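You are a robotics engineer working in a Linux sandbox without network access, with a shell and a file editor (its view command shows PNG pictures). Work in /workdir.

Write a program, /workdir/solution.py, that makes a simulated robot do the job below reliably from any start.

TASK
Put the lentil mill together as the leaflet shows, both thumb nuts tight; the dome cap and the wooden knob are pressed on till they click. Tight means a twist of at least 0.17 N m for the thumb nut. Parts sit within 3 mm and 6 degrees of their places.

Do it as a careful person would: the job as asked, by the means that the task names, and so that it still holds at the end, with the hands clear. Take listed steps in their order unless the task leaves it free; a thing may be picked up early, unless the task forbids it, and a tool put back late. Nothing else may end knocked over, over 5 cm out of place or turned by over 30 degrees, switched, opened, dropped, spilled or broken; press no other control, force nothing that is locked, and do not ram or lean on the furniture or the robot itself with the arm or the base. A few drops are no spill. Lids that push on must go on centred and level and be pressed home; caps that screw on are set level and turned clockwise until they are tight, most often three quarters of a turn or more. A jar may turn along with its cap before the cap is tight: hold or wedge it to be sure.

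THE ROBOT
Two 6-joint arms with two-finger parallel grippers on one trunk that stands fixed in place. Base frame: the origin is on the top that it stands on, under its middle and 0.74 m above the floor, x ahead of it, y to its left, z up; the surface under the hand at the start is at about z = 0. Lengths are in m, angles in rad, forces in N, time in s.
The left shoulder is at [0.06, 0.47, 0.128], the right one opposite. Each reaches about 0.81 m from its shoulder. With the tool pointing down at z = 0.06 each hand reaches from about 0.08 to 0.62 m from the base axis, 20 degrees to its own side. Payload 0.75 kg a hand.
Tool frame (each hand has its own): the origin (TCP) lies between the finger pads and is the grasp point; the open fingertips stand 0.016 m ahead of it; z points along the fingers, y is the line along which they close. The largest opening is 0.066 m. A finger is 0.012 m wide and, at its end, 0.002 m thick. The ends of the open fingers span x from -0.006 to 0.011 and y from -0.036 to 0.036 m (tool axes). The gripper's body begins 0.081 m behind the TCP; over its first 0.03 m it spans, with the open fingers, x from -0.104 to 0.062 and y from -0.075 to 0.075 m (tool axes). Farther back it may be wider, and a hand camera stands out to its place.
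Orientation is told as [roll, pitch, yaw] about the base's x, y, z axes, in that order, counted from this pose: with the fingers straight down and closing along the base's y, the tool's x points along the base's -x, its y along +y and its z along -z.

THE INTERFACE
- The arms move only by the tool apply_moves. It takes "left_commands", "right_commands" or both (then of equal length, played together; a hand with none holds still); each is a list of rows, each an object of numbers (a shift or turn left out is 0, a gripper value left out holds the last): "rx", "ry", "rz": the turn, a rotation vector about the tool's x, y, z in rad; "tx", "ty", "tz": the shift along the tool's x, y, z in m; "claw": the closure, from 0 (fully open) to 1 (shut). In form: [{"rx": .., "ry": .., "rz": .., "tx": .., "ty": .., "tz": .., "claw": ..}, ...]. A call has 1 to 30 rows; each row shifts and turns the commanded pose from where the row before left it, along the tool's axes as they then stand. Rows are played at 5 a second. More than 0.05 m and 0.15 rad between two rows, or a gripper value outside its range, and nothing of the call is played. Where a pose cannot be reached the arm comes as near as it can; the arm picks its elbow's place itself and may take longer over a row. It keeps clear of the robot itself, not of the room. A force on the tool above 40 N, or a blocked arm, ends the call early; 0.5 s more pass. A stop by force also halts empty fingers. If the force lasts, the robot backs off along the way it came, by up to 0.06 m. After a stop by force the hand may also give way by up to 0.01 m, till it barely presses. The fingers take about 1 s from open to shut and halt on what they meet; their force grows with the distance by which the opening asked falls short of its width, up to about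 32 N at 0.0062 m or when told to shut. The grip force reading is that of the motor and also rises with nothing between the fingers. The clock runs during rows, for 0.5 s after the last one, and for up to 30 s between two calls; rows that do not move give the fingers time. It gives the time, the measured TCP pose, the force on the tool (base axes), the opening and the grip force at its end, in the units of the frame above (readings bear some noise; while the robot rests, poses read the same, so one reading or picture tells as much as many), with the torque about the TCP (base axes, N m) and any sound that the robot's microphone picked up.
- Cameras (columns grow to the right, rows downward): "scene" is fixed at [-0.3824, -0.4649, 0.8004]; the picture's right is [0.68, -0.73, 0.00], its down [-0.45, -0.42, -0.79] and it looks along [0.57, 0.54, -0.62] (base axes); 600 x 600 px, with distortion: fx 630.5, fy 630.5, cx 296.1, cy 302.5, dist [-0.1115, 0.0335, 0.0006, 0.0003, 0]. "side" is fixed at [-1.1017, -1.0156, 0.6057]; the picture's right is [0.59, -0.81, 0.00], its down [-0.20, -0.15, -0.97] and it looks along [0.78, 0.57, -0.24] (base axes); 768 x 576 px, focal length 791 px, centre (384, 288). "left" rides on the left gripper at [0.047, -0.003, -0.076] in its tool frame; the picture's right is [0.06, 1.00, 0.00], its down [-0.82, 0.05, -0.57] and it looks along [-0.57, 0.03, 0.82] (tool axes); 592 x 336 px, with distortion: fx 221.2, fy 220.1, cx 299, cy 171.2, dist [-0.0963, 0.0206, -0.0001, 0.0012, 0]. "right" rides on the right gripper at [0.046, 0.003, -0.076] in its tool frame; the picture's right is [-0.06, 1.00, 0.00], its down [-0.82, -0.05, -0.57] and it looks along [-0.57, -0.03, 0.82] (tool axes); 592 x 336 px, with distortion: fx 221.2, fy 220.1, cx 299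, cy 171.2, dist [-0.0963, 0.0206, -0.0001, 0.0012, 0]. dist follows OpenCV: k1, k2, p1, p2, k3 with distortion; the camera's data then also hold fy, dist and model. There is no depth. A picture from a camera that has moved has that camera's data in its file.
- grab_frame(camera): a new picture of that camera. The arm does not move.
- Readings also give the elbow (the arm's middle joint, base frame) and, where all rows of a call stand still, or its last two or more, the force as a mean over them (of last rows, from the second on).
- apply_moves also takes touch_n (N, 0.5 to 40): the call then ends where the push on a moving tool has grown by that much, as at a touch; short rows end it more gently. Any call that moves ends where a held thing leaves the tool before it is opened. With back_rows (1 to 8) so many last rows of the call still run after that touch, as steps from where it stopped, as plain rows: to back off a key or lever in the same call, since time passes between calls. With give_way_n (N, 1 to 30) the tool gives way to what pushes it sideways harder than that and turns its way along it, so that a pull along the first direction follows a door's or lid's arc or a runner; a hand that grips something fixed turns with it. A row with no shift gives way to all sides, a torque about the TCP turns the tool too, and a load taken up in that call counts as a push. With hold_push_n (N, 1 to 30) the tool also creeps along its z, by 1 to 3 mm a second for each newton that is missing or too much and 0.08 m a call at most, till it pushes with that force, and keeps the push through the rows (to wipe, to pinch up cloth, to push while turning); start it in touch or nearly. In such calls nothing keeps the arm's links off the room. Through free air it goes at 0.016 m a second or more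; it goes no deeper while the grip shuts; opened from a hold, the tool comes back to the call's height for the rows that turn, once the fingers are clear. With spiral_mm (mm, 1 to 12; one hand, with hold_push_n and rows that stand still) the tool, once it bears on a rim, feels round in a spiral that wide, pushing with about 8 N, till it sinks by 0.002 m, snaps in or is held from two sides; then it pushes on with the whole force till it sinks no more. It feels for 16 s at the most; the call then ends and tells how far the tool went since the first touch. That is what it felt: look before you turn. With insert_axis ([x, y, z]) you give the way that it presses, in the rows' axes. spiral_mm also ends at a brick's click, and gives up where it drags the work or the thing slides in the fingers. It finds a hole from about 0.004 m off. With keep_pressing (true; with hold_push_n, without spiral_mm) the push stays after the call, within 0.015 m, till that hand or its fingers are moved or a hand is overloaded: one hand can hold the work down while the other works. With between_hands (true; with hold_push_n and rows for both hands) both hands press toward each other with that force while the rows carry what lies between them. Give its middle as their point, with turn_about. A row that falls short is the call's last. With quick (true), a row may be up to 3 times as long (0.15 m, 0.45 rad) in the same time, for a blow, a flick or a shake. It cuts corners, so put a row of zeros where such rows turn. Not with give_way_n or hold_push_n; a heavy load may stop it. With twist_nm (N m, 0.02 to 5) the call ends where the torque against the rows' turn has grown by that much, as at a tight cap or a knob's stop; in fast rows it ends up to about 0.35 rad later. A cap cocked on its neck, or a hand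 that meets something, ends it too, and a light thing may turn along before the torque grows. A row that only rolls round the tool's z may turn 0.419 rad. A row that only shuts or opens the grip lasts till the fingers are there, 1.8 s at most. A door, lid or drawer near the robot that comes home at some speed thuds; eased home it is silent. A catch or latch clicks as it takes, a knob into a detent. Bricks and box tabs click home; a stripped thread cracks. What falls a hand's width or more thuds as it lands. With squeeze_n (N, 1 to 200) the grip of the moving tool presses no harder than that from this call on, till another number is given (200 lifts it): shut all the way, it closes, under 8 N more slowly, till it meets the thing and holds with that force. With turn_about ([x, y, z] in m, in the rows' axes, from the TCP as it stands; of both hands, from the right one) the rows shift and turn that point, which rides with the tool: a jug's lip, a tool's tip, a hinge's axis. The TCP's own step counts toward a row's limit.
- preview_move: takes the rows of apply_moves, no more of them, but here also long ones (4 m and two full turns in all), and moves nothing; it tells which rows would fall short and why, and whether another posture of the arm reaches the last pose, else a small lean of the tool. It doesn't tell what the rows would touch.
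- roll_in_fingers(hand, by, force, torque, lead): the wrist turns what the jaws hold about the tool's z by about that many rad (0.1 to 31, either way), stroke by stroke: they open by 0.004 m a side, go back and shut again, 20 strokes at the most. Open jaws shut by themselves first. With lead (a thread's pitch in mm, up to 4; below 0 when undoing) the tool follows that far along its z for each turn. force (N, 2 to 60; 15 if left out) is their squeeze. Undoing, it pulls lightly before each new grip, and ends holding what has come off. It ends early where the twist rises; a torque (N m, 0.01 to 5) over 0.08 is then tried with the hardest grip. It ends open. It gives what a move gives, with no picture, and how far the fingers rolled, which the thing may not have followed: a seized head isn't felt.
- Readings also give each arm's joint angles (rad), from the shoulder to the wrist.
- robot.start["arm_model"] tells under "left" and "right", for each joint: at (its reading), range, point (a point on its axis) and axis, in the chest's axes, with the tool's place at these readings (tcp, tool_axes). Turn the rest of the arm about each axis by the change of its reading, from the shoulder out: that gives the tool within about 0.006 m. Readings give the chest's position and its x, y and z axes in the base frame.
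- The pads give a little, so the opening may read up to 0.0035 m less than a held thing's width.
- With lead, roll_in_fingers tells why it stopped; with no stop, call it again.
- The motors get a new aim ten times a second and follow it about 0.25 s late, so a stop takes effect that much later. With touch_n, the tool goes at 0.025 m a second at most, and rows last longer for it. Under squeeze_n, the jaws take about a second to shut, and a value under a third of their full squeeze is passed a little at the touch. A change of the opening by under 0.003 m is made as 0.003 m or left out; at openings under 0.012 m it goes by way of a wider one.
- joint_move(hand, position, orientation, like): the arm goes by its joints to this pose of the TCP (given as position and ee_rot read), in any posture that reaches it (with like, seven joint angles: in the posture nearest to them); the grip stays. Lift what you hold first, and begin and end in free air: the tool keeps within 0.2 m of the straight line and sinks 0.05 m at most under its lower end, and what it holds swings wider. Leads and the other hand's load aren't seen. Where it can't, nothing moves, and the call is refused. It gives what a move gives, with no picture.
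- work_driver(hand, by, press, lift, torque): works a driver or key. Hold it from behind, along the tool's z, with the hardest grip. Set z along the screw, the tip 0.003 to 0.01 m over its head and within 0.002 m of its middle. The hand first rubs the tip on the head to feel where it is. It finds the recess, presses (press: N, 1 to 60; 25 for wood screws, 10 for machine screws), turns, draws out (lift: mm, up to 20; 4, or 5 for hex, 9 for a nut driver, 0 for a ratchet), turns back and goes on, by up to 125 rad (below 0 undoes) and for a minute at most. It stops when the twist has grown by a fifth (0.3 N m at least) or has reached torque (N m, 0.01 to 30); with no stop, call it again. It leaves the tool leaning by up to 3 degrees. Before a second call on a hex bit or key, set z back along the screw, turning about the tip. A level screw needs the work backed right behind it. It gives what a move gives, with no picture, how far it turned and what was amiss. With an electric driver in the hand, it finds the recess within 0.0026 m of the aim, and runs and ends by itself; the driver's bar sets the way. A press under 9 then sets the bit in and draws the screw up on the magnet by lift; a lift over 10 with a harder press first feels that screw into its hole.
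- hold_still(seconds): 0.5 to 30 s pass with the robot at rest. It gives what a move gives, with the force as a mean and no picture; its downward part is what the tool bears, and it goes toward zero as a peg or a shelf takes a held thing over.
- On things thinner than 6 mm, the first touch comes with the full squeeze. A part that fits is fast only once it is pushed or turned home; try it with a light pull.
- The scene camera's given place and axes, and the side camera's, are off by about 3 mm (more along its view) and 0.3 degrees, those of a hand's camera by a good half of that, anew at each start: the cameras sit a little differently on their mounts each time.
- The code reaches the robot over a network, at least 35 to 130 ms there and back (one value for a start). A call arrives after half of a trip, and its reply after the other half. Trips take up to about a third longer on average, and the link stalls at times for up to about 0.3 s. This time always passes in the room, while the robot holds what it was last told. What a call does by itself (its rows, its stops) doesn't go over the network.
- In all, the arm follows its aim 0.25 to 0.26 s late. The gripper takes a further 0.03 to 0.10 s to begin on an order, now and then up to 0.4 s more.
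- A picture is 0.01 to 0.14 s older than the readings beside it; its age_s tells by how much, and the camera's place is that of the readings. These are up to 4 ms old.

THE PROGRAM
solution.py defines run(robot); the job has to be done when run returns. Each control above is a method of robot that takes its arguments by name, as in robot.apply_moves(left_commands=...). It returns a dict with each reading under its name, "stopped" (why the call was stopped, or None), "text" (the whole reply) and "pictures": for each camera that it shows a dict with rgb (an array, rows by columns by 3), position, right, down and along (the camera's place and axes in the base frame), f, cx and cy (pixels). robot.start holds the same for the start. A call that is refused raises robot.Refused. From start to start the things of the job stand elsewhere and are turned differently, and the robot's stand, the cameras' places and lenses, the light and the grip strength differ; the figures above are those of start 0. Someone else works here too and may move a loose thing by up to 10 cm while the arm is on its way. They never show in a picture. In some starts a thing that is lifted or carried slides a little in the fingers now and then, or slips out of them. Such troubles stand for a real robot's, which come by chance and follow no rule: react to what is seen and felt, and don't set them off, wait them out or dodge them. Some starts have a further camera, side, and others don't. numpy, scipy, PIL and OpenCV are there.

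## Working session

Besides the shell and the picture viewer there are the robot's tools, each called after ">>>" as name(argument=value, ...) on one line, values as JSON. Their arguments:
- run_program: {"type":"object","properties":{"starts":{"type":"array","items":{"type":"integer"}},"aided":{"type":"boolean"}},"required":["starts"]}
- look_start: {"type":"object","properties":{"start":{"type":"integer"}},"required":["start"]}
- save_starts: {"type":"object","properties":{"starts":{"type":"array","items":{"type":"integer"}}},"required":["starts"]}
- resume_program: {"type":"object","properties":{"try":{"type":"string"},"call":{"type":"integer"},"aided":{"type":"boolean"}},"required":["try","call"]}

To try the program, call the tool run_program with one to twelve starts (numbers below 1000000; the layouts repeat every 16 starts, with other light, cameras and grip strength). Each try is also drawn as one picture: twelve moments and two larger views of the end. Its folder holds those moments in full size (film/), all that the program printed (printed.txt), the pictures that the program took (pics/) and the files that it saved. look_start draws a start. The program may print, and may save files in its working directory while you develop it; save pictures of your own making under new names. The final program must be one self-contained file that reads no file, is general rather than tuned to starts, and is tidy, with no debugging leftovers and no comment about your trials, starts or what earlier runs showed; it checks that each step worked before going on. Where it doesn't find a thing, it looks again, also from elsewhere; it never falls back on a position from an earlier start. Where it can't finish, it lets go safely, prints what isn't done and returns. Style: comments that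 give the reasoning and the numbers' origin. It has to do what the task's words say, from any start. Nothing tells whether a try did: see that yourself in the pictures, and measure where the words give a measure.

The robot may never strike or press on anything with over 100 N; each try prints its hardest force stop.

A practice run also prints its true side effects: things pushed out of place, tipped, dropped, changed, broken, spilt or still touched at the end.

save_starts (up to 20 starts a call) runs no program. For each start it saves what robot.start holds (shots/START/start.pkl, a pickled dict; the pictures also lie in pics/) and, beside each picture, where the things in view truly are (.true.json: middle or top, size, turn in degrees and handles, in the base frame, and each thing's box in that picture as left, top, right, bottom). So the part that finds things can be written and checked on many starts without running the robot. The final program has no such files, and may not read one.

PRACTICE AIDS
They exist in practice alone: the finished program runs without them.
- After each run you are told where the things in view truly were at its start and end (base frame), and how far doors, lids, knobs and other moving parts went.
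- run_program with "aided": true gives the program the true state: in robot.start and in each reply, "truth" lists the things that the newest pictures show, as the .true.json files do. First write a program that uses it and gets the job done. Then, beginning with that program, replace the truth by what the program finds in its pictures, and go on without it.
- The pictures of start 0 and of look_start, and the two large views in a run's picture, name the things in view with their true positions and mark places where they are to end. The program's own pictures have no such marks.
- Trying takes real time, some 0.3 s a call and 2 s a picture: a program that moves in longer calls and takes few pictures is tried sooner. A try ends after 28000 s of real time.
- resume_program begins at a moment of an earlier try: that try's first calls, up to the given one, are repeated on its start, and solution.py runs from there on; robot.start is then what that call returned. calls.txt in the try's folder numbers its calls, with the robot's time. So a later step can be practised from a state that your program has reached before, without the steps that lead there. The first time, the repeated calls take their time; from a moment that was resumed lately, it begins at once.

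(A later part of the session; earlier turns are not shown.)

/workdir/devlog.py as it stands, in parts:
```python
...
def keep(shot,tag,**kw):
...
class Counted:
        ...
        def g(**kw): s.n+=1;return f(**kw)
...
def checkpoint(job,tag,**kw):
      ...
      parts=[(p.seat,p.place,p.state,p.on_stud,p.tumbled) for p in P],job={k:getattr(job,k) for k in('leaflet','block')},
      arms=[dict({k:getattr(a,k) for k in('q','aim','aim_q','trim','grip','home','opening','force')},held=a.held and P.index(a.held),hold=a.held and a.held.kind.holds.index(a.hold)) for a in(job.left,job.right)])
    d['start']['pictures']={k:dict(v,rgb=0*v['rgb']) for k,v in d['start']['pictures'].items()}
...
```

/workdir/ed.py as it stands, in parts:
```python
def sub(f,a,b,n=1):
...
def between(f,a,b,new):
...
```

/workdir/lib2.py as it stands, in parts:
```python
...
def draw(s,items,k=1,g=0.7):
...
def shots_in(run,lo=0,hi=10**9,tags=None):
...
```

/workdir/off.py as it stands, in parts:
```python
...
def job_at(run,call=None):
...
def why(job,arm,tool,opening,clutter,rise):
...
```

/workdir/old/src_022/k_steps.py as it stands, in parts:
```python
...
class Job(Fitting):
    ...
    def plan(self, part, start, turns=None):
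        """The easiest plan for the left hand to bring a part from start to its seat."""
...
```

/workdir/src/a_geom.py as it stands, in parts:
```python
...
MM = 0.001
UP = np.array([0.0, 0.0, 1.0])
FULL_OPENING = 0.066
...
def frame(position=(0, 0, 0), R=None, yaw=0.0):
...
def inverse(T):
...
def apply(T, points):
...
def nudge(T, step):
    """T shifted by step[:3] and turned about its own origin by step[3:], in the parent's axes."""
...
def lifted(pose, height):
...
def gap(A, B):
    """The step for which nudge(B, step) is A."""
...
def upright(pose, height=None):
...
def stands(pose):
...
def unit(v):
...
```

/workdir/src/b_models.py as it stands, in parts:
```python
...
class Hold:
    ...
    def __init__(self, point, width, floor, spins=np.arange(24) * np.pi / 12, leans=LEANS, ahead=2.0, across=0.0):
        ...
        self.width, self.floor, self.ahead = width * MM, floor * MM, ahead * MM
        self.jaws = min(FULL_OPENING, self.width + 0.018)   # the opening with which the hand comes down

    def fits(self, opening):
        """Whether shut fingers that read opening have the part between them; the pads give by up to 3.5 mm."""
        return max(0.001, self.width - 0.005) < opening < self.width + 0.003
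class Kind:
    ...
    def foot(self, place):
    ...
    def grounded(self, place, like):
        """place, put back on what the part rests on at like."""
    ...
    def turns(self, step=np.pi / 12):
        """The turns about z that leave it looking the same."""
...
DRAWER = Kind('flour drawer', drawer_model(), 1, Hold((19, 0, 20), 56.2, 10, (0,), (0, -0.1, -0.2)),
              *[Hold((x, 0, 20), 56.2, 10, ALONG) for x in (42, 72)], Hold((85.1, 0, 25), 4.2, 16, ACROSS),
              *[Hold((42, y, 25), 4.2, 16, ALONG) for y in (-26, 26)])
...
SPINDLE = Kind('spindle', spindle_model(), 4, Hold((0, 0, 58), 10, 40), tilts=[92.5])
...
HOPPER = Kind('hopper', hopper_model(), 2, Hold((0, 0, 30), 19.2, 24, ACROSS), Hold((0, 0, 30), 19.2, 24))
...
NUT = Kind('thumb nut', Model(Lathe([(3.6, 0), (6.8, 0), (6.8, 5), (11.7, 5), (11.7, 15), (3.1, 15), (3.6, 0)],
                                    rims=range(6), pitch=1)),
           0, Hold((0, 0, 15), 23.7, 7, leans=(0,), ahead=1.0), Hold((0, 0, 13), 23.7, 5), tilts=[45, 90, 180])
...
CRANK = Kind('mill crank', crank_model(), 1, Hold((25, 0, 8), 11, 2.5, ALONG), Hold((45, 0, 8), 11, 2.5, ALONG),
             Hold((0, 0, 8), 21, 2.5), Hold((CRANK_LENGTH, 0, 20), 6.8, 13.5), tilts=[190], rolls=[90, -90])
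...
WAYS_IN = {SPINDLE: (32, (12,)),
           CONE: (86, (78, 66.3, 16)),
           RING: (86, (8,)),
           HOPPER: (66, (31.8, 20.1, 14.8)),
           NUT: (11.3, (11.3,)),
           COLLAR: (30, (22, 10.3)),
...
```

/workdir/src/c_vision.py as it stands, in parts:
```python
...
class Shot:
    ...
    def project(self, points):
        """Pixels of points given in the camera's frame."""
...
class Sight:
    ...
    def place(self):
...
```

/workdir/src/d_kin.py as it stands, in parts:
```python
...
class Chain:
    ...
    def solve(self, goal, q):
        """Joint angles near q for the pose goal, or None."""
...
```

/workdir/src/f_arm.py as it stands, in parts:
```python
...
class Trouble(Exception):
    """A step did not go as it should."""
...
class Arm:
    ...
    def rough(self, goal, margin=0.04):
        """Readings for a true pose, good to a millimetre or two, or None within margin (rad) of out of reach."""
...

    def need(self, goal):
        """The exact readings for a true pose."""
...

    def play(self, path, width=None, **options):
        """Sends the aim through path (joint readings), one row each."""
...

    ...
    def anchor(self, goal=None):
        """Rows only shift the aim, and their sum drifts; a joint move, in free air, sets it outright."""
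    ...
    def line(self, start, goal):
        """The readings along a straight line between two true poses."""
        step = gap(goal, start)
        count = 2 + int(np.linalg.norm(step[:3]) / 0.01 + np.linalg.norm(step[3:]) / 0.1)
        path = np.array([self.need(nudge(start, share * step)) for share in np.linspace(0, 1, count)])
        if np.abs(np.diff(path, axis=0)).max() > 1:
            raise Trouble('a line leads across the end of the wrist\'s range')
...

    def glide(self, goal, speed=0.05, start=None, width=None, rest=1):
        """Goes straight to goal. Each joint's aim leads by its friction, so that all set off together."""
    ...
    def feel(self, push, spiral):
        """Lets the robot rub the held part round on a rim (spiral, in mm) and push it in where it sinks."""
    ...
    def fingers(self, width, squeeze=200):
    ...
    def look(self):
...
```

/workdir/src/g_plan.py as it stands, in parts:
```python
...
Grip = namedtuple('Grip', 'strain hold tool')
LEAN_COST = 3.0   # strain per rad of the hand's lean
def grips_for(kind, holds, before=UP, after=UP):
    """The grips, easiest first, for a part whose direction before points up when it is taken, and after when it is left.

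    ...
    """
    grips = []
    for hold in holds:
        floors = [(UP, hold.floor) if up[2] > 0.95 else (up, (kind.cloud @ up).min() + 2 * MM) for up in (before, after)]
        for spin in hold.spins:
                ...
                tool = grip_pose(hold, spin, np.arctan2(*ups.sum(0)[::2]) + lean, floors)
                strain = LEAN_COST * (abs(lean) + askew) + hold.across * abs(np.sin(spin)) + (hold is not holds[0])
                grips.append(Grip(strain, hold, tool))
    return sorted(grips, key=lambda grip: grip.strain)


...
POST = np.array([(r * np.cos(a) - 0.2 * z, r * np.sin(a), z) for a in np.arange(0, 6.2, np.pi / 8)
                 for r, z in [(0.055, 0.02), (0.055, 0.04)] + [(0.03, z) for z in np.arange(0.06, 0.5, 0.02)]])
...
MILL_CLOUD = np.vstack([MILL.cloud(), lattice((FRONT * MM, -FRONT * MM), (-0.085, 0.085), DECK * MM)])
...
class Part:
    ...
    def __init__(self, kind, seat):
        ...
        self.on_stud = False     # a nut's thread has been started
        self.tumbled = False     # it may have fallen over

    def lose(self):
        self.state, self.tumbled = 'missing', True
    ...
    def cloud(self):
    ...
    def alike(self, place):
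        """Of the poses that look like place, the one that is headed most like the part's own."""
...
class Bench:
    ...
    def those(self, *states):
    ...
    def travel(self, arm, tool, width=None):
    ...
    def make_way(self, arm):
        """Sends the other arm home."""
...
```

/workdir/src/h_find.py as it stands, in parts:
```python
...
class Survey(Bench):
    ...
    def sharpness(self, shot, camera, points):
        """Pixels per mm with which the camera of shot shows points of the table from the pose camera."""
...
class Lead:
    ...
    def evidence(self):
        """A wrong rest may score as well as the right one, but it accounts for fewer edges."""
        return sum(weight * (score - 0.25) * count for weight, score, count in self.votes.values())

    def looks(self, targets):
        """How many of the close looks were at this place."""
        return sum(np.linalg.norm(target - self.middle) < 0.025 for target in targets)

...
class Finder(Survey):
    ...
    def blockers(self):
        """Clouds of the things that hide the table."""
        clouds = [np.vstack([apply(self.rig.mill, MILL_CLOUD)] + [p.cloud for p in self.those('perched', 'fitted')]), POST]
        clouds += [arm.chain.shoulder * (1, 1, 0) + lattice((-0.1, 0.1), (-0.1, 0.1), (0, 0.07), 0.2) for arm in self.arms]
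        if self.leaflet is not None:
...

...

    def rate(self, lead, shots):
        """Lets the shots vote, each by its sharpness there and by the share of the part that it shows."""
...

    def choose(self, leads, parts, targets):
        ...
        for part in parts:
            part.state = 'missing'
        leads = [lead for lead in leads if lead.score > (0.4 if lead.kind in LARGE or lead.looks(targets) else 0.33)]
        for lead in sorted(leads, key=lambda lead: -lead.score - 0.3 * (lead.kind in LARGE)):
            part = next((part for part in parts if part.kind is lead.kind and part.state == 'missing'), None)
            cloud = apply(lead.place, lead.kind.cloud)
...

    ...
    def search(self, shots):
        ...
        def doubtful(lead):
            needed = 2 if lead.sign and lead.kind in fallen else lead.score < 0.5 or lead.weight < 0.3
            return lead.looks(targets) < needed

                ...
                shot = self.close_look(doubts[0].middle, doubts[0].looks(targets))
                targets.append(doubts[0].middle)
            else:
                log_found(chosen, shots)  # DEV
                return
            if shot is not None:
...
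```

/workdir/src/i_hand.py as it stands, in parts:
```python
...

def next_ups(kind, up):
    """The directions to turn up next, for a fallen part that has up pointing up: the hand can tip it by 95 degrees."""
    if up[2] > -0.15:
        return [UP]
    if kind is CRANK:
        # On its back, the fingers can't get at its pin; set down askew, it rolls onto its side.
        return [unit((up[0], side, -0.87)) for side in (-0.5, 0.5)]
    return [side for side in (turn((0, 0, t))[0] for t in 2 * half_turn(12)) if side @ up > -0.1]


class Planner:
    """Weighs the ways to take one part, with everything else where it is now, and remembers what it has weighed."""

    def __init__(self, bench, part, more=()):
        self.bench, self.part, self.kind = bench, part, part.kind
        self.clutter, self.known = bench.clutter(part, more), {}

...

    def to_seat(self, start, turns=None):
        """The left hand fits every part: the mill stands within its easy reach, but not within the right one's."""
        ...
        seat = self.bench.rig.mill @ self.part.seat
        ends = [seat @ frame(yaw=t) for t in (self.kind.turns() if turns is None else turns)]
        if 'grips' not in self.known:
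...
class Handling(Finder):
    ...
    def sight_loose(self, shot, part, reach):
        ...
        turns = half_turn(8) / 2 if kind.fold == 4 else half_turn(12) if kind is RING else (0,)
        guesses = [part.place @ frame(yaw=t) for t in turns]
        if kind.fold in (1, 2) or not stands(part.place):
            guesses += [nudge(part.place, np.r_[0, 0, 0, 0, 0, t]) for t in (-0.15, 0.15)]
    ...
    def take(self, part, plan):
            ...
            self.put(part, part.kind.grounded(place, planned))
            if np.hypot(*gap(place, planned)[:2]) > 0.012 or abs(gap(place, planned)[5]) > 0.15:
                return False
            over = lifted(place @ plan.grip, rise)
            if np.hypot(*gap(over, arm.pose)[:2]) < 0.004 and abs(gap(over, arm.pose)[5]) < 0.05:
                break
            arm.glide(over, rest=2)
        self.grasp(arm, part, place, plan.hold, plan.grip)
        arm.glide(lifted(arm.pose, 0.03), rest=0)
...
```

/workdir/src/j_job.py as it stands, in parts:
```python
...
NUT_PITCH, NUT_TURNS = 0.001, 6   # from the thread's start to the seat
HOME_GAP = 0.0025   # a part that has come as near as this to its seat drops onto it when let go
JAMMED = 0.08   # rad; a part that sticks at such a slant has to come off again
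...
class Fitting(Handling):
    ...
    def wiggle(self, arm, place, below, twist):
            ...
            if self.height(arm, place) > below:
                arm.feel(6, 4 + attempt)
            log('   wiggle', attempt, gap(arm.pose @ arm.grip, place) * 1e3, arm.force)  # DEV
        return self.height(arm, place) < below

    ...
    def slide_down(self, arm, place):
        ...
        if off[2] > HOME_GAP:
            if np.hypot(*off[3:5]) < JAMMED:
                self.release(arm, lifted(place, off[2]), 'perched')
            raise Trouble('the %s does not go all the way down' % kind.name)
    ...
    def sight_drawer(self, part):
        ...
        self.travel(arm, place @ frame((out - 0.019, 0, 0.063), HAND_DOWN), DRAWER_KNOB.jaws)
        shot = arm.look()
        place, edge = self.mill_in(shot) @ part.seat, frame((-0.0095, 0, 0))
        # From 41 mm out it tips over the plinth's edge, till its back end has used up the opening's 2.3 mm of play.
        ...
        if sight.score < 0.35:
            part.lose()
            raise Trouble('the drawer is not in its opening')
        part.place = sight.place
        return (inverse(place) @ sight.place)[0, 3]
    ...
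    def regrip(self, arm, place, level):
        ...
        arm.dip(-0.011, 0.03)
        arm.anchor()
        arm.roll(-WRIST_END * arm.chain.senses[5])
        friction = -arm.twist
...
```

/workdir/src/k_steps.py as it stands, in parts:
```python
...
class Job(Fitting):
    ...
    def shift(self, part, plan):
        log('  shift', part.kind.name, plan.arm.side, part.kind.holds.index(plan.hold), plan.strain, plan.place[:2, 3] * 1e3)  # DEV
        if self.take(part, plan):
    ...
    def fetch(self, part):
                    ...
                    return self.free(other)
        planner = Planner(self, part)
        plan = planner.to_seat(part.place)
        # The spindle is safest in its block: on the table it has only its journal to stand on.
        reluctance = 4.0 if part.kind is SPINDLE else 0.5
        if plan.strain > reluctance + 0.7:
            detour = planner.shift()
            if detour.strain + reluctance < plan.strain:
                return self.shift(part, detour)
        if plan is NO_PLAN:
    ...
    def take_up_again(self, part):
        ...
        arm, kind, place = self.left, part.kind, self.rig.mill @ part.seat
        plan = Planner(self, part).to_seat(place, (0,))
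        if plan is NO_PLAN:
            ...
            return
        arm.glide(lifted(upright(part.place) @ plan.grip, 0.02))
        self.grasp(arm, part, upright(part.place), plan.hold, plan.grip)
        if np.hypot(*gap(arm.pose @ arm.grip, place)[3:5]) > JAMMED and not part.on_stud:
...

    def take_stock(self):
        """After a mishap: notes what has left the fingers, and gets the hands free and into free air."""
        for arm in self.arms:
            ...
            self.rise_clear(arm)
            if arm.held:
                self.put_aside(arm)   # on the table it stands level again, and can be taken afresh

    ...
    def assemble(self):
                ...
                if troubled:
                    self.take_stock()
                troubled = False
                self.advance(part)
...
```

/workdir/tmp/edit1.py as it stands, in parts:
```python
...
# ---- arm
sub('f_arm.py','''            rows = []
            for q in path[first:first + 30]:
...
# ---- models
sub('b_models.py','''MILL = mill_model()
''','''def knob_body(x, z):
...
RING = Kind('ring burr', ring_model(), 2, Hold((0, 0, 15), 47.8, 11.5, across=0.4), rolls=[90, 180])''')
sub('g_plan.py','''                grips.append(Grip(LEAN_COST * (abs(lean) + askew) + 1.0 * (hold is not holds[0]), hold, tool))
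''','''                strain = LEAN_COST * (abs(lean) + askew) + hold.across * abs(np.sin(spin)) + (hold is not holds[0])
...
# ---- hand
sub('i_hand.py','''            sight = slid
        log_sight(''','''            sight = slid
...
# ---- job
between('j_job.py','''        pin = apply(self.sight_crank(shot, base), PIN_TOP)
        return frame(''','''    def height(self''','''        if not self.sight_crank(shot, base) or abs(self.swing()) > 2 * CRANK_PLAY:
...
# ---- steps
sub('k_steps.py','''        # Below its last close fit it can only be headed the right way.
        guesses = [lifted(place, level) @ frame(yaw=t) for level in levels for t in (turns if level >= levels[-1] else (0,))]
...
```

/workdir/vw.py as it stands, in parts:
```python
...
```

```bash
cd /workdir && export PYTHONPATH=/workdir:$PYTHONPATH OPENBLAS_NUM_THREADS=1; cat lib2.py | head -40; cat > tmp/t.py <<'E'
from off import *
job=job_at('028_start74',515);p=[p for p in job.parts if p.kind is NUT and p.state=='loose'][0]
print(p.place.round(3))
pl=Planner(job,p);start=p.place
G=grips_for(NUT,NUT.holds,start[2,:3],start[2,:3]);print(len(G))
from collections import Counter
for arm in job.arms:
    ok=[(round(g.strain,2),round(pl.on_table(arm,start,g),2)) for g in G if pl.on_table(arm,start,g)<99];print(arm.side,len(ok),ok[:8])
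    print(Counter(why(job,arm,start@g.tool,g.hold.jaws,np.vstack([pl.clutter,apply(start,NUT.cloud)]),headroom(NUT,start,g.tool))[:5] for g in G).most_common(8))
sp=job.spots(p);print(np.array(sp)[:8,:2]*1e3)
for s in sp[:6]:
    e=frame(s)@headings(NUT,start[2,:3])[0];print(pl.onward(e),end=' ')
E
python3 tmp/t.py
```

```text
import pickle,sys,numpy as np,glob,cv2;cv2.setNumThreads(1)
exec(''.join(open(f).read() for f in sorted(glob.glob('/workdir/src/[a-y]_*.py'))))
np.set_printoptions(suppress=True,precision=3,linewidth=200)
def loadall(p):
    o=[]
    with open(p,'rb') as f:
        while 1:
            try:o.append(pickle.load(f))
            except EOFError: return o
st=pickle.load(open('/workdir/shots/0/start.pkl','rb'));ch={s:Chain(st,s) for s in SIDES}
def log(*a): pass
from vw import grid,gam
def mkshot(d):
    s=Shot.__new__(Shot);s.rgb=cv2.imdecode(d['png'],1);s.image=cv2.GaussianBlur(s.rgb.astype(np.float32),(0,0),0.6)
    for k in('focal','centre','dist','pose','side','q','opening','tool','number','truth','tag'): setattr(s,k,d.get(k))
    s.free=np.ones(s.rgb.shape[:2],bool);s.field=s.tinted=None
    if s.side: s.mask_fingers(inverse(s.pose)@s.tool,s.opening)
    return s
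def shots_of(run): return {d['number']:mkshot(d) for d in loadall(f'/workdir/runs/{run}/shots.pkl')}
def draw(s,items,k=1,g=0.7):
    im=cv2.resize(gam(np.ascontiguousarray(s.rgb[:,:,::-1]),g),None,fx=k,fy=k,interpolation=cv2.INTER_CUBIC)
    for n,(model,pose) in enumerate(items):
        for u,v in Outline(s,model,pose).pixels: im[int((v+.5)*k),int((u+.5)*k)]=[(0,255,0),(255,0,255),(0,255,255),(255,255,0)][n%4]
    cv2.putText(im,str(s.number),(5,20),0,0.6,(0,255,255),2)
    return im
MODELS={k.name:k.model for k,_ in STEPS};MODELS['']=MILL
def shots_in(run,lo=0,hi=10**9,tags=None):
    o={}
    with open(f'/workdir/runs/{run}/shots.pkl','rb') as f:
        while 1:
            try: d=pickle.load(f)
            except EOFError: return o
            if d['number']>hi: return o
            if d['number']>=lo and (tags is None or d['tag'] in tags): o[d['number']]=mkshot(d)
[[-1.     0.     0.001  0.261]
 [ 0.     1.    -0.001  0.039]
 [-0.001 -0.001 -1.     0.015]
 [ 0.     0.     0.     1.   ]]
288
left 0 []
[('gap -', 236), ('reach', 50), ('gap 0', 2)]
right 0 []
[('gap -', 197), ('reach', 87), ('gap 0', 3), ('gap 1', 1)]
[[220.  40.]
 [180.  40.]
 [220.  80.]
 [140.  20.]
 [240.   0.]
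 [220. 120.]
 [240. -80.]
 [240. -40.]]
inf 0.37005344816585134 inf 0.3353081143456172 inf inf 
```

```bash
cd /workdir && cat src/a_geom.py | sed -n 1,110p; cat src/d_kin.py
```

```text
from collections import namedtuple
from copy import copy

import cv2
import numpy as np
from scipy.spatial import ConvexHull, cKDTree
from scipy.spatial.transform import Rotation

MM = 0.001
UP = np.array([0.0, 0.0, 1.0])
FULL_OPENING = 0.066


# ----------------------------------------------------------------------------
# Poses: 4 x 4 matrices, lengths in m
# ----------------------------------------------------------------------------

def turn(vector):
    return cv2.Rodrigues(np.asarray(vector, float).reshape(3, 1))[0]


def turn_vector(R):
    sine = np.array([R[2, 1] - R[1, 2], R[0, 2] - R[2, 0], R[1, 0] - R[0, 1]]) / 2
    size, cosine = np.sqrt(sine @ sine), (np.trace(R) - 1) / 2
    return sine * np.arctan2(size, cosine) / (size + 1e-300) if cosine > -0.9 else Rotation.from_matrix(R).as_rotvec()


def frame(position=(0, 0, 0), R=None, yaw=0.0):
    T = np.eye(4)
    T[:3, :3] = turn([0, 0, yaw]) if R is None else R
    T[:3, 3] = position
    return T


def inverse(T):
    return frame(-T[:3, :3].T @ T[:3, 3], T[:3, :3].T)


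def apply(T, points):
    return np.asarray(points) @ T[:3, :3].T + T[:3, 3]


def nudge(T, step):
    """T shifted by step[:3] and turned about its own origin by step[3:], in the parent's axes."""
    return frame(T[:3, 3] + step[:3], turn(step[3:6]) @ T[:3, :3])


def lifted(pose, height):
    return nudge(pose, np.r_[0, 0, height, 0, 0, 0])


def gap(A, B):
    """The step for which nudge(B, step) is A."""
    return np.r_[A[:3, 3] - B[:3, 3], turn_vector(A[:3, :3] @ B[:3, :3].T)]


def yaw_of(T):
    return np.arctan2(T[1, 0] - T[0, 1], T[0, 0] + T[1, 1])


def upright(pose, height=None):
    return frame([*pose[:2, 3], pose[2, 3] if height is None else height], yaw=yaw_of(pose))


def stands(pose):
    return pose[2, 2] > 0.95


def wrap(angle, period=2 * np.pi):
    return (angle + period / 2) % period - period / 2


def unit(v):
    v = np.asarray(v, float)
    return v / (np.linalg.norm(v, axis=-1, keepdims=True) + 1e-12)


# ----------------------------------------------------------------------------
# Shapes: each gives points on its visible edges and tells what it hides.
# They are written in mm and kept in m.
# ----------------------------------------------------------------------------

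def line_points(a, b, pitch):
    a, b = np.array(a, float), np.array(b, float)
    n = max(1, int(np.linalg.norm(b - a) / pitch + 0.37))
    s = (np.arange(n)[:, None] + 0.5) / n
    return (a + s * (b - a)) * MM, np.tile(unit(b - a), (n, 1))


class Wire:
    """Edges that hide nothing: the rim of a hole, a label."""

    def __init__(self, points, closed=True, pitch=1.5):
        ends = list(points[1:]) + ([points[0]] if closed else [])
        pieces = [line_points(a, b, pitch) for a, b in zip(points, ends)]
        self.points, self.tangents = (np.vstack(x) for x in zip(*pieces))

    def edges(self, eye):
        return self.points, self.tangents

    def hides(self, points, eye):
        return np.zeros(len(points), bool)


class Block(Wire):
    """A box from corner low to corner high.

    skip names faces (as '-z') whose edges do not show. What lies within bore
    of the z axis stands in a well, and is not hidden by the box.
    """

# ----------------------------------------------------------------------------
# Arm kinematics
# ----------------------------------------------------------------------------

HAND_DOWN = np.diag([-1.0, 1.0, -1.0])
JOINTS = [0, 1, 3, 4, 5, 6]  # the readings list a seventh, fixed joint


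def hand_axes(yaw=0.0, pitch=0.0, roll=0.0):
    return turn((0, 0, yaw)) @ turn((0, pitch, 0)) @ turn((roll, 0, 0)) @ HAND_DOWN


class Chain:
    """Forward and inverse kinematics from the robot's own arm model."""

    def __init__(self, start, side):
        model = start['arm_model'][side]
        chest = frame(start['chest position'], np.array(start['chest axes'], float).T)
        self.at = np.array(model['at'], float)[JOINTS]
        self.range = np.array(model['range'], float)[JOINTS]
        self.axes = unit(np.array(model['axis'], float)[JOINTS]) @ chest[:3, :3].T
        self.pivots = apply(chest, np.array(model['point'], float)[JOINTS])
        u, _, v = np.linalg.svd(np.array(model['tool_axes'], float).T)
        self.tool = chest @ frame(model['tcp'], u @ v)
        self.shoulder = self.pivots[1]
        self.senses = np.where([1, 0, 0, 1, 0, 1], np.sign(self.axes[0, 2]), 1)   # the arms mirror each other

    def links(self, q):
        """The tool's pose, and each joint's axis and pivot."""
        R, p = np.eye(3), np.zeros(3)
        axes, pivots = np.empty((6, 3)), np.empty((6, 3))
        for i in range(6):
            axes[i], pivots[i] = R @ self.axes[i], R @ self.pivots[i] + p
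            R = R @ turn(self.axes[i] * (q[i] - self.at[i]))
            p = pivots[i] - R @ self.pivots[i]
        return frame(p, R) @ self.tool, axes, pivots

    def forward(self, q):
        return self.links(q)[0]

    def jacobian(self, q):
        T, axes, pivots = self.links(q)
        return T, np.vstack([np.cross(axes, T[:3, 3] - pivots).T, axes.T])

    def outline(self, goal, wrist=1):
        """Joint angles for the pose goal in closed form, elbow up and the wrist bent down (1) or up (-1), or None.

        The lengths are those of the arm model: the elbow lies 0.3 m up and 0.0595 m ahead of the
        shoulder, the wrist 0.3 m from the elbow and the TCP 0.1997 m from the wrist.
        """
        upper, bend, fore = np.hypot(0.3, 0.0595), np.arctan2(0.0595, 0.3), 0.3
        x, y, z = goal[:3, 3] - 0.1997 * goal[:3, 2] - self.shoulder
        cosine = (x * x + y * y + z * z - upper ** 2 - fore ** 2) / (2 * upper * fore)
        if abs(cosine) >= 1:
            return None
        bearing, fold = np.arctan2(y, x), np.arccos(cosine)
        shoulder = np.arctan2(np.hypot(x, y), z) - np.arctan2(fore * np.sin(fold), upper + fore * cosine) - bend
        M = turn((0, -shoulder - fold - bend, 0)) @ turn((0, 0, -bearing)) @ goal[:3, :3]
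        return self.senses * np.array([bearing, shoulder, fold + bend, np.arctan2(*(wrist * M[1::-1, 2])),
                                       wrist * np.arccos(np.clip(M[2, 2], -1, 1)),
                                       np.arctan2(wrist * M[2, 1], -wrist * M[2, 0])])

    def solve(self, goal, q):
        """Joint angles near q for the pose goal, or None."""
        q = np.array(q, float)
        for _ in range(40):
            T, J = self.jacobian(q)
            error = gap(goal, T)
            if np.abs(error).max() < 2e-6:
                return q
            step = np.linalg.solve(J.T @ J + 1e-6 * np.eye(6), J.T @ error)
            q += step * min(1.0, 0.4 / np.abs(step).max())
        return None


def read_pose(reply, side):
    roll, pitch, yaw = reply[side + '_ee_rot']
    return frame(reply[side + '_position'], hand_axes(yaw, pitch, roll))


def read_joints(reply, side):
    return np.array(reply[side + '_joint angles'], float)[JOINTS]
```

```bash
cd /workdir && export PYTHONPATH=/workdir:$PYTHONPATH OPENBLAS_NUM_THREADS=1; cat dr.py; python3 dr.py 'runs/02[0-9]*' | cut -c1-220; cat ed.py; cat build.sh; sed -n '/^class Sight/,$p' src/c_vision.py
```

```text
import glob,re,sys
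from lib2 import loadall
import numpy as np
for f in sorted(glob.glob(sys.argv[1]+'/dev.txt')):
    L=open(f).read().split('\n');run=f.split('/')[1]
    for i,l in enumerate(L):
        if 'DROPPED' in l:
            name=re.search(r'DROPPED (.*?) \[',l).group(1)
            nums=[int(m) for x in L[:i] for m in re.findall(r'#(\d+)',x)];n0=max(nums)
            at=np.array([float(x) for x in l.split('[')[1].strip(']').split()])/1e3
            t=None
            for d in loadall(f'runs/{run}/shots.pkl'):
                if d['number']>n0 and d['truth']:
                    c=[x for x in d['truth'] if x['name']==name and not(name=='thumb nut' and x['centre'][2]>0.09 and x['tilt']<3)]
                    if c: t=min(c,key=lambda x:np.linalg.norm(np.array(x['centre'][:2])-at[:2]));break
            tr=[x for x in L[max(0,i-4):i] if 'TROUBLE' in x]
            print(run,name,np.round(at*1e3),'->',t and ([round(c*1e3) for c in t['centre']],t['tilt']),re.findall(r"'(\w+):",tr[-1])[1:3] if tr else '')
021_start24 thumb nut [411. 158. 136.] -> ([457, 148, 8], 180) ['lower', 'travel']
023_start47 mill crank [ 408. -196.  202.] -> ([384, -204, 13], 0) ['fetch', 'shift']
023_start54 cone burr [ 294. -205.   32.] -> ([289, -207, 10], 0) ['fetch', 'shift']
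023_start54 thumb nut [205.  10.  28.] -> ([203, 10, 8], 0) ['fetch', 'take']
027_start58 mill crank [ 208. -181.   34.] -> ([192, -161, 13], 0) ['fetch', 'shift']
027_start63 mill crank [276.  76. 149.] -> ([263, 67, 13], 53) ['lower', 'travel']
027_start67 flour drawer [233. 206. 143.] -> ([223, 235, 19], 0) ['slide_in', 'travel']
027_start67 cone burr [193.  59.  30.] -> ([200, 55, 10], 0) ['fetch', 'take']
028_start69 ring burr [98. 23. 28.] -> ([97, 24, 10], 0) ['fetch', 'take']
028_start70 mill crank [208.  57.  29.] -> ([179, 41, 13], 0) ['fetch', 'take']
028_start72 ring burr [443. 180.  27.] -> ([447, 172, 10], 0) ['fetch', 'take']
028_start74 flour drawer [160. 112.  34.] -> ([176, 157, 19], 0) ['slide_in', 'travel']
028_start74 thumb nut [223.  43.  35.] -> ([268, 36, 8], 180) ['fetch', 'shift']
028_start78 cone burr [332.  66. 187.] -> ([289, -126, 13], 110) ['lower', 'travel']
028_start79 flour drawer [204.  69.  25.] -> ([234, 92, 22], 5) ['slide_in', 'glide']
def sub(f,a,b,n=1):
    f='/workdir/'+(f if '/' in f or f.startswith('dev') else 'src/'+f);s=open(f).read();assert s.count(a)==n,(f,a,s.count(a));open(f,'w').write(s.replace(a,b))
def between(f,a,b,new):
    "replace from a up to (not including) b; b=None: to the end"
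    f='/workdir/'+(f if '/' in f or f.startswith('dev') else 'src/'+f);s=open(f).read();assert s.count(a)==1,(f,a,s.count(a));i=s.index(a);j=len(s) if b is None else s.index(b,i+1)
    open(f,'w').write(s[:i]+new+s[j:])
#!/bin/sh
cat src/[a-y]_*.py devlog.py $1 > solution.py
class Sight:
    """A model fitted to a shot, starting from pose (camera's frame) and drawn toward prior by info.

    score is the share of the expected edges that the picture bears out.
    """

    def __init__(self, shot, model, pose, info, prior=None, others=(), reaches=(4, 3, 2, 2)):
        prior = pose if prior is None else prior
        self.shot, self.pose, self.info = shot, pose, np.zeros((6, 6))
        self.score, self.count, self.share = 0.0, 0, 0.0
        for reach in reaches:
            outline = Outline(shot, model, self.pose, others)
            if len(outline.points) < 12:
                self.score = 0.0
                return
            offsets, trust = outline.match(reach)
            J, step = pose_rows(outline, self.pose), np.zeros(6)
            # Edges scatter by 0.25 px, but neighbours err alike: each counts as good to 1 px only.
            for width in (reach, reach / 2, reach / 3):
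                weight = trust / (1 + ((offsets - J @ step) / width) ** 2) ** 2
                self.info = J.T @ (J * weight[:, None])
                step = np.linalg.solve(self.info + info, J.T @ (weight * offsets) - info @ gap(self.pose, prior))
            self.pose = nudge(self.pose, step)
            left = offsets - J @ step
            self.score = float(np.mean(trust * np.exp(-(left / 0.7) ** 2)))
            self.count, self.share = len(left), outline.share

    @property
    def place(self):
        return self.shot.pose @ self.pose

    def evidence(self):
        """The edges borne out beyond chance: this ranks poses that show more or less of the model."""
        return (self.score - 0.3) * self.count


WIDE = (8, 6, 4, 3, 2, 2)   # px; for a large thing whose size in the picture is unsure


def seek(shot, model, guesses, info, reach, others=(), tries=2, reaches=(4, 3, 2, 2), rank=lambda sight: sight.score):
    """Slides each guess (base frame) over the shot by up to reach px, fits the best few, and gives the best by rank."""
    found = []
    for guess in guesses:
        pose = inverse(shot.pose) @ guess
        outline = Outline(shot, model, pose, others)
        if len(outline.points) >= 12:
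            scores = outline.slide(reach)
            row, column = np.unravel_index(scores.argmax(), scores.shape)
            found.append((scores[row, column], outline, pose, np.array([column, row]) - reach))
    sights = []
    for _, outline, pose, shift in sorted(found, key=lambda f: -f[0])[:tries]:
        J = pose_rows(outline, pose)
        step = np.linalg.solve(J.T @ J + info, J.T @ (outline.normals @ shift))
        sights.append(Sight(shot, model, nudge(pose, step), info, pose, others, reaches))
    return max(sights, key=rank, default=None)


class TopView:
    """The table in a shot, drawn as from straight above, 1 mm to the pixel, for finding flat outlines."""

    LEVEL = 0.015   # the height that is drawn true

    def __init__(self, shot, area, blockers):
        """area is the lowest and highest (x, y) to draw; what the hull of each cloud in blockers covers is left out."""
        self.eye = shot.pose[:3, 3]
        self.corner = np.maximum(area[0], self.eye[:2] - 0.25)
        x, y = np.meshgrid(*[np.arange(low, max(low + 0.01, high), MM)
                             for low, high in zip(self.corner, np.minimum(area[1], self.eye[:2] + 0.25))])
        seen = apply(inverse(shot.pose), np.dstack([x, y, np.full(x.shape, self.LEVEL)]))
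        pixels, scale = shot.project(seen), shot.focal[0] * MM / np.linalg.norm(seen, axis=2)
        free = (shot.shows(pixels) & (seen[..., 2] > 0.02)).astype(np.uint8)
        for cloud in blockers:
            grown = (self.eye[2] - self.LEVEL) / np.maximum(self.eye[2] - cloud[:, 2:], 0.02)
            shadow = (self.eye[:2] + (cloud[:, :2] - self.eye[:2]) * grown - self.corner) / MM
            cv2.fillConvexPoly(free, cv2.convexHull(np.round(shadow).astype(np.int32)), 0)
        free = cv2.erode(free, np.ones((7, 7)))
        left, top, width, height = cv2.boundingRect(free)
        crop = np.s_[top:top + height + 1, left:left + width + 1]
        self.corner = self.corner + np.array([left, top]) * MM
        self.field = edge_directions(shot.sample(pixels[crop]), free[crop], scale[crop].clip(max=1.2))

    def peaks(self, points, tangents, yaws, count):
        """The count best (score, x, y, yaw) for a level outline, given in its part's frame but at its true height."""
        grown = (self.eye[2] - self.LEVEL) / (self.eye[2] - points[:, 2].mean())
        margin = int(np.hypot(*points.T[:2]).max() * grown / MM) + 2
        field = cv2.copyMakeBorder(self.field, margin, margin, margin, margin, cv2.BORDER_CONSTANT)
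        height, width = self.field.shape[:2]
        best, heading = np.zeros((2, height, width), np.float32)
        for yaw in yaws:
            R = turn((0, 0, yaw))
            stencil, low = stencil_of((points @ R.T)[:, :2] * grown / MM, np.cross(tangents @ R.T, UP)[:, :2])
            u, v = low + margin
            scores = cv2.matchTemplate(field[v:v + height + len(stencil) - 1, u:u + width + stencil.shape[1] - 1],
                                       stencil, cv2.TM_CCORR)
            heading[scores > best] = yaw
            best = np.maximum(best, scores)
        return self.best_of(best, heading, grown, margin, count)

    def leaning_peaks(self, points, tangents, count):
        """The same for a tall round thing, given by its edges as seen from its -x: it leans away from the camera."""
        height, width = self.field.shape[:2]
        foot = complex(*(self.eye[:2] - self.corner)) / MM
        cells = np.arange(width) + 1j * np.arange(height)[:, None] - foot
        bearing, scores = cells / (np.abs(cells) + 1e-9), np.zeros((height, width), np.float32)
        for (x, y, z), tangent in zip(points, tangents):
            at = foot + (cells + bearing * complex(x, y) / MM) * (self.eye[2] - self.LEVEL) / max(0.02, self.eye[2] - z)
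            field = cv2.remap(self.field, np.dstack([at.real, at.imag]).astype(np.float32), None, cv2.INTER_LINEAR)
            along = (bearing * complex(tangent[0] + tangent[2], tangent[1])) ** 2
            scores -= (field[..., 0] * along.real + field[..., 1] * along.imag) / len(points)
        return self.best_of(scores, 0 * scores, 1.0, 12, count)

    def best_of(self, scores, heading, grown, apart, count):
        found = []
        for _ in range(count):
            _, score, _, (u, v) = cv2.minMaxLoc(scores)
            at = self.eye[:2] + (self.corner + np.array([u, v]) * MM - self.eye[:2]) / grown
            found.append((score, *at, heading[v, u]))
            cv2.circle(scores, (u, v), apart, 0, -1)
        return found
```

```bash
cd /workdir && export PYTHONPATH=/workdir:$PYTHONPATH OPENBLAS_NUM_THREADS=1; cat > tmp/t.py <<'E'
from off import *
job=job_at('028_start74',515);p=[p for p in job.parts if p.kind is NUT and p.state=='loose'][0]
S=shots_in('028_start74',88,113);ims=[]
for n,s in S.items():
    r=[];it=[]
    for rest in (NUT.rests[0],NUT.rests[3]):
        g=job.sight_on_table(s,NUT,[frame((0.261,0.039,0))@rest],0.004,4)
        r.append(g and '%.2f %d ev%.0f z%.1f'%(g.score,g.count,g.evidence(),NUT.foot(g.place)*1e3))
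    print(n,s.side,s.tag,round(job.sharpness(s,s.pose,np.array([[0.261,0.039,0.004]]))[0],2),r)
    if n in(109,110,111,112):
        u,v=s.project(apply(inverse(s.pose),[[0.261,0.039,0.008]]))[0].astype(int);ims.append(cv2.resize(draw(s,[])[max(0,v-35):v+35,max(0,u-35):u+35],(350,350),interpolation=cv2.INTER_CUBIC))
cv2.imwrite('tmp/a.png',np.hstack(ims))
E
python3 tmp/t.py
```

```text
88 left held 1.91 ['0.64 145 ev49 z-3.0', '0.64 222 ev75 z1.8']
89 left held 0.88 ['0.48 156 ev29 z-1.2', '0.49 212 ev41 z0.9']
90 left tour 0.84 ['0.68 146 ev56 z-0.3', '0.57 225 ev61 z0.6']
91 left tour 1.11 ['0.63 145 ev48 z-1.0', '0.55 224 ev57 z1.3']
92 left tour 1.1 ['0.60 146 ev43 z-1.0', '0.55 226 ev57 z1.3']
93 left tour 0.84 ['0.65 146 ev51 z-0.5', '0.53 226 ev52 z0.3']
94 left tour 1.12 ['0.66 145 ev52 z-1.5', '0.59 224 ev65 z1.4']
95 left tour 1.09 ['0.60 146 ev44 z-1.2', '0.55 226 ev56 z1.3']
96 left tour 0.84 ['0.67 146 ev54 z-0.5', '0.51 226 ev47 z0.5']
97 left tour 1.11 ['0.68 145 ev55 z-1.3', '0.61 224 ev69 z1.6']
98 left tour 1.09 ['0.62 146 ev47 z-0.9', '0.56 226 ev59 z1.5']
99 left tour 0.84 ['0.58 146 ev40 z-0.8', '0.55 226 ev57 z-0.2']
100 left tour 1.11 ['0.66 146 ev53 z-1.3', '0.58 225 ev63 z1.5']
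101 left tour 1.09 ['0.59 146 ev42 z-0.9', '0.55 226 ev56 z1.4']
102 left tour 0.84 ['0.62 146 ev46 z-0.6', '0.52 226 ev49 z0.1']
103 left tour 1.12 ['0.67 145 ev53 z-1.1', '0.58 225 ev64 z1.6']
104 left tour 1.09 ['0.63 146 ev49 z-1.1', '0.58 226 ev64 z1.4']
105 left tour 0.0 ['0.69 148 ev57 z-0.7', '0.56 226 ev59 z0.4']
106 left tour 0.82 ['0.61 146 ev45 z-0.6', '0.52 225 ev49 z0.2']
107 left tour 1.1 ['0.65 146 ev51 z-1.0', '0.57 225 ev61 z1.6']
108 left tour 1.09 ['0.61 146 ev45 z-1.1', '0.55 226 ev57 z1.3']
109 left tour 0.0 ['0.69 148 ev58 z-0.6', '0.53 226 ev53 z0.4']
110 left tour 1.11 ['0.64 145 ev49 z-1.4', '0.58 224 ev62 z1.3']
111 left tour 1.1 ['0.62 146 ev46 z-1.1', '0.57 226 ev62 z1.5']
112 right loose 1.61 ['0.69 120 ev46 z-2.4', '0.67 186 ev68 z0.6']
113 right loose 1.71 ['0.72 117 ev49 z-2.2', '0.70 183 ev73 z1.2']
```

View /workdir/tmp/a.png

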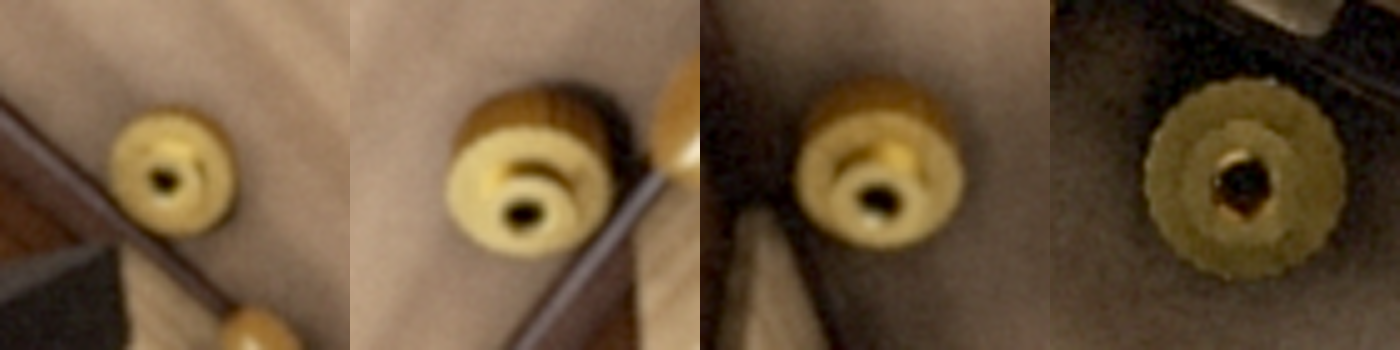

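```bash
cd /workdir && export PYTHONPATH=/workdir:$PYTHONPATH OPENBLAS_NUM_THREADS=1; mkdir -p old/src_028 && cp src/*.py old/src_028/ && cat > tmp/e.py <<'E'
from ed import *
# --- arm: lines that begin at the edge of reach
between('f_arm.py','    def need(self, goal):','    def play(','''    def readings(self, goal, near):
        """The exact readings for a true pose, from those of a pose near it."""
        offsets = self.rig.offsets(self.side, near)
        q = self.chain.solve(goal, near + offsets)
        if q is None:
            raise Trouble('a pose is out of reach')
        return q - offsets

    def need(self, goal):
        """The exact readings for a true pose that the arm may take."""
        q = self.rough(goal, 0.0)
        if q is None:
            raise Trouble('a pose is out of reach')
        return self.readings(goal, q)

''')
between('f_arm.py','''        path = np.array([self.need(nudge(start''','''        if np.abs(np.diff(path''','''        path = [self.q]
        for share in np.linspace(0, 1, count)[:-1]:
            path.append(self.readings(nudge(start, share * step), path[-1]))
        path = np.array(path[1:] + [self.need(goal)])
''')
sub('f_arm.py','"""The readings along a straight line between two true poses."""','"""The readings along a straight line between two true poses; start is near where the tool is."""')
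sub('g_plan.py','''        arm.anchor()
        arm.swing(self.route''','''        with suppress(self.robot.Refused):   # at the very edge of its reach
            arm.anchor()
        arm.swing(self.route''')
sub('a_geom.py','from copy import copy\n','from contextlib import suppress\nfrom copy import copy\n')
# --- snug jaws
sub('b_models.py','''   # the opening with which the hand comes down
''','''   # the opening with which the hand comes down
        self.snug = copy(self)   # the same, for where there is little room
        self.snug.jaws, self.snug.snug = min(FULL_OPENING, self.width + 0.01), self.snug
''')
sub('g_plan.py','''    for hold in holds:
        floors =''','''    for hold in dict.fromkeys([*holds, *[hold.snug for hold in holds]]):
        floors =''')
sub('g_plan.py','''                strain = LEAN_COST * (abs(lean) + askew) + hold.across * abs(np.sin(spin)) + (hold is not holds[0])
                grips.append(Grip(strain, hold, tool))''','''                strain = LEAN_COST * (abs(lean) + askew) + hold.across * abs(np.sin(spin))
                grips.append(Grip(strain + (hold.snug is not holds[0].snug) + (hold not in holds), hold, tool))''')
sub('k_steps.py','part.kind.holds.index(plan.hold), plan.strain','[h.snug for h in part.kind.holds].index(plan.hold.snug), plan.hold.jaws, plan.strain')
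sub('devlog.py','hold=a.held and a.held.kind.holds.index(a.hold)','hold=a.held and [h.snug for h in a.held.kind.holds].index(a.hold.snug)')
# --- tipping
between('i_hand.py','def next_ups(','class Planner','''def next_ups(kind, up):
    """The directions to turn up next, for a fallen part that has up pointing up.

    The hand can tip it by little more than a quarter turn; let go there, it falls onto its nearest rest.
    """
    if up[2] > -0.15:
        return [UP]
    if kind is CRANK:
        # On its back, the fingers can't get at its pin; set down askew, it rolls onto its side.
        return [unit((up[0], side, -0.87)) for side in (-0.5, 0.5)]
    bearings = 2 * half_turn(12) if up[2] < -0.99 else [np.arctan2(up[1], up[0])]
    return [np.array([-up[2] * np.cos(t), -up[2] * np.sin(t), np.hypot(*up[:2])]) for t in bearings]


''')
sub('i_hand.py','''        guesses = [part.place @ frame(yaw=t) for t in turns]
        if kind.fold in''','''        guesses = [part.place @ frame(yaw=t) for t in (turns if abs(part.place[2, 2]) > 0.95 else (0,))]
        if kind.fold in''')
sub('i_hand.py','''                part.state = 'missing'
                raise Trouble('the %s is not where it was' % part.kind.name)''','''                part.state = 'missing'
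                part.misses.append(part.cloud.mean(0))
                raise Trouble('the %s is not where it was' % part.kind.name)''')
sub('i_hand.py','''            if np.hypot(*gap(place, planned)[:2]) > 0.012 or abs(gap(place, planned)[5]) > 0.15:
                return False
            over = lifted(place @ plan.grip, rise)
''','''            over = lifted(place @ plan.grip, rise)
            if (np.hypot(*gap(place, planned)[:2]) > 0.012 or abs(gap(place, planned)[5]) > 0.15
                    or any(arm.rough(tool, 0.01) is None for tool in (over, place @ plan.grip))):
                return False
''')
sub('i_hand.py','''                part.lose()
            arm.fingers(hold.jaws)''','''                part.lose()
                part.misses.append(part.cloud.mean(0))
            arm.fingers(hold.jaws)''')
sub('g_plan.py','''        self.tumbled = False     # it may have fallen over
''','''        self.tumbled = False     # it may have fallen over
        self.misses = []         # where the hand went for it in vain
''')
# --- search
sub('h_find.py','''        clouds = [np.vstack([apply(self.rig.mill, MILL_CLOUD)] + [p.cloud for p in self.those('perched', 'fitted')]), POST]
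''','''        clouds = [apply(self.rig.mill, MILL_CLOUD), POST] + [part.cloud for part in self.those('perched', 'fitted')]
''')
sub('h_find.py','''    def rate(self, lead, shots):''','''    def rivals(self, shot, lead):
        """Leads for each way in which a small part may lie where lead has it: its outlines are much alike."""
        kind = lead.kind
        for rest in kind.rests if kind not in (DRAWER, SPINDLE, HOPPER, CRANK) else ():
            yaws = 2 * half_turn(18) if abs(rest[2, 2]) < 0.99 else half_turn(12 if kind.fold else 1)
            guesses = [frame(lead.middle * (1, 1, 0), yaw=yaw) @ rest for yaw in yaws]
            sight = self.sight_on_table(shot, kind, guesses, 0.006, 10)
            if sight and sight.score > 0.3:
                yield Lead(kind, kind.grounded(sight.place, rest), True, lead.spot)

    def rate(self, lead, shots):''')
sub('h_find.py','''        leads = [lead for lead in leads if lead.score > (0.4 if lead.kind in LARGE or lead.looks(targets) else 0.33)]
        for lead in sorted(leads, key=lambda lead: -lead.score - 0.3 * (lead.kind in LARGE)):
''','''
        def merit(lead):
            """Its score, less what earlier tries to take the part from there tell against it."""
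            return lead.score - 0.05 * sum(lead.looks(part.misses) for part in parts if part.kind is lead.kind)

        leads = [lead for lead in leads if merit(lead) > (0.4 if lead.kind in LARGE or lead.looks(targets) else 0.33)
                 and (lead.weight > 0.3 or lead.looks(targets) < 2)]
        for lead in sorted(leads, key=lambda lead: -merit(lead) - 0.3 * (lead.kind in LARGE)):
''')
sub('h_find.py','''            needed = 2 if lead.sign and lead.kind in fallen else lead.score < 0.5 or lead.weight < 0.3
''','''            needed = 2 if lead.weight < 0.3 or lead.sign and lead.kind in fallen else lead.score < 0.5
''')
sub('h_find.py','''                targets.append(doubts[0].middle)
''','''                targets.append(doubts[0].middle)
                if shot is not None and doubts[0].kind in fallen:
                    leads += list(self.rivals(shot, doubts[0]))
''')
sub('h_find.py','''    def looks(self, targets):
        """How many of the close looks were at this place."""''','''    def looks(self, targets):
        """How many of targets, as those of the close looks, lie at this place."""''')
sub('h_find.py','(score - 0.25) * count for','(score - 0.2) * count for')
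# --- fitting
sub('j_job.py','HOME_GAP = 0.0025   #','HOME_GAP = 0.004   #')
sub('j_job.py','''                arm.feel(6, 4 + attempt)
''','''                arm.feel(6, 4 + attempt)
                self.sight_held(arm.look(), arm)   # what felt like sinking may have been a slide in the fingers
''')
sub('j_job.py','''            if np.hypot(*off[3:5]) < JAMMED:
                self.release(arm, lifted(place, off[2]), 'perched')''','''            if np.hypot(*off[3:5]) < JAMMED and off[2] < WAYS_IN[kind][1][0] * MM - 0.005:
                self.release(arm, lifted(place, off[2]), 'perched')''')
between('k_steps.py','''        plan = Planner(self, part).to_seat(place, (0,))''','''        shot = arm.look()
        sight = self.sight_perched''','''        planner = Planner(self, part)
        strain, hold, grip = min((Grip(grip.strain + planner.on_mill(arm, place, grip), grip.hold, grip.tool)
                                  for grip in grips_for(kind, [kind.hold.snug])), key=lambda grip: grip.strain)
        if strain == np.inf:
            raise Trouble('no grip suits the %s where it is' % kind.name)
        self.make_way(arm)
        self.travel(arm, lifted(place @ grip, WAYS_IN[kind][0] * MM + 0.015), hold.jaws)
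''')
sub('k_steps.py','''        arm.glide(lifted(upright(part.place) @ plan.grip, 0.02))
        self.grasp(arm, part, upright(part.place), plan.hold, plan.grip)''','''        arm.glide(lifted(upright(part.place) @ grip, 0.02))
        self.grasp(arm, part, upright(part.place), hold, grip)''')
sub('k_steps.py','''    def take_stock(self):
''','''    def still_fit(self, arm):
        """Whether the hand could bring the part to its seat as it holds it now."""
        part, grip = arm.held, Grip(0, arm.hold, inverse(arm.grip))
        return (arm is self.left and stands(part.place) and -grip.tool[2, 2] > 0.9
                and Planner(self, part).on_mill(arm, self.rig.mill @ part.seat, grip) < 3)

    def take_stock(self, keep=None):
''')
sub('k_steps.py','''        """After a mishap: notes what has left the fingers, and gets the hands free and into free air."""''','''        """After a mishap: notes what has left the fingers, and gets the hands into free air, holding at most keep."""''')
sub('k_steps.py','''            if arm.held:
                self.put_aside(arm)''','''            if arm.held and not (arm.held is keep and self.still_fit(arm)):
                self.put_aside(arm)''')
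sub('k_steps.py','''                    self.take_stock()
''','''                    # On the table the spindle has only its journal to stand on: mostly it stays in the hand.
                    self.take_stock(part if part.kind is SPINDLE and rounds[part] % 6 else None)
''')
sub('i_hand.py','''    def to_seat(self, start, turns=None):''','''    def to_seat(self, start):''')
sub('i_hand.py','''for t in (self.kind.turns() if turns is None else turns)]''','''for t in self.kind.turns()]''')
E
python3 tmp/e.py && cat > tmp/t.py <<'E'
from off import *
job=job_at('028_start74',515);p=[p for p in job.parts if p.kind is NUT and p.state=='loose'][0]
t=time.time();pl=Planner(job,p).shift();print(pl.strain,pl.arm and pl.arm.side,pl.hold and pl.hold.jaws,pl.place,time.time()-t)
E
python3 tmp/t.py; grep -n "sign" src/h_find.py | grep -v "^.*def \|SIGNS" | cut -c1-170
```

```text
5.898956839552058 right 0.0337 [[ 0.995  0.099 -0.001  0.14 ]
 [ 0.099 -0.995  0.001 -0.06 ]
 [-0.001 -0.001 -1.     0.015]
 [ 0.     0.     0.     1.   ]] 6.1835949420928955
31:            inward = -np.sign(arm.chain.shoulder[1])
232:    """The sign of a part that lies at rest: all that shows of it from straight above."""
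268:        self.kind, self.place, self.sign, self.spot, self.peak = kind, place, sign, spot, peak
293:        return self.sign and any(other.kind is self.kind and np.linalg.norm(other.middle - self.middle) < 0.015
331:                 if sign.kind in kinds]
336:        for sign, view, least in tries:
337:            peaks = view.leaning_peaks(*sign.outline, 4) if sign.yaws is None else view.peaks(*sign.outline, sign.yaws, 3)
340:                rivals = [lead.peak for lead in leads if lead.sign is sign and np.linalg.norm(lead.spot - spot) < 0.006]
342:                    guesses = [frame(spot, yaw=yaw) @ pose for pose in sign.poses]
343:                    sight = self.sight_on_table(shot, sign.kind, guesses, 0.004, 4)
344:                    if sight and sight.score > 0.3 and self.off_leaflet(apply(sight.place, sign.kind.cloud)).mean() > 0.8:
345:                        leads.append(Lead(sign.kind, sign.kind.grounded(sight.place, guesses[0]), sign, spot, peak))
419:            needed = 2 if lead.weight < 0.3 or lead.sign and lead.kind in fallen else lead.score < 0.5
```

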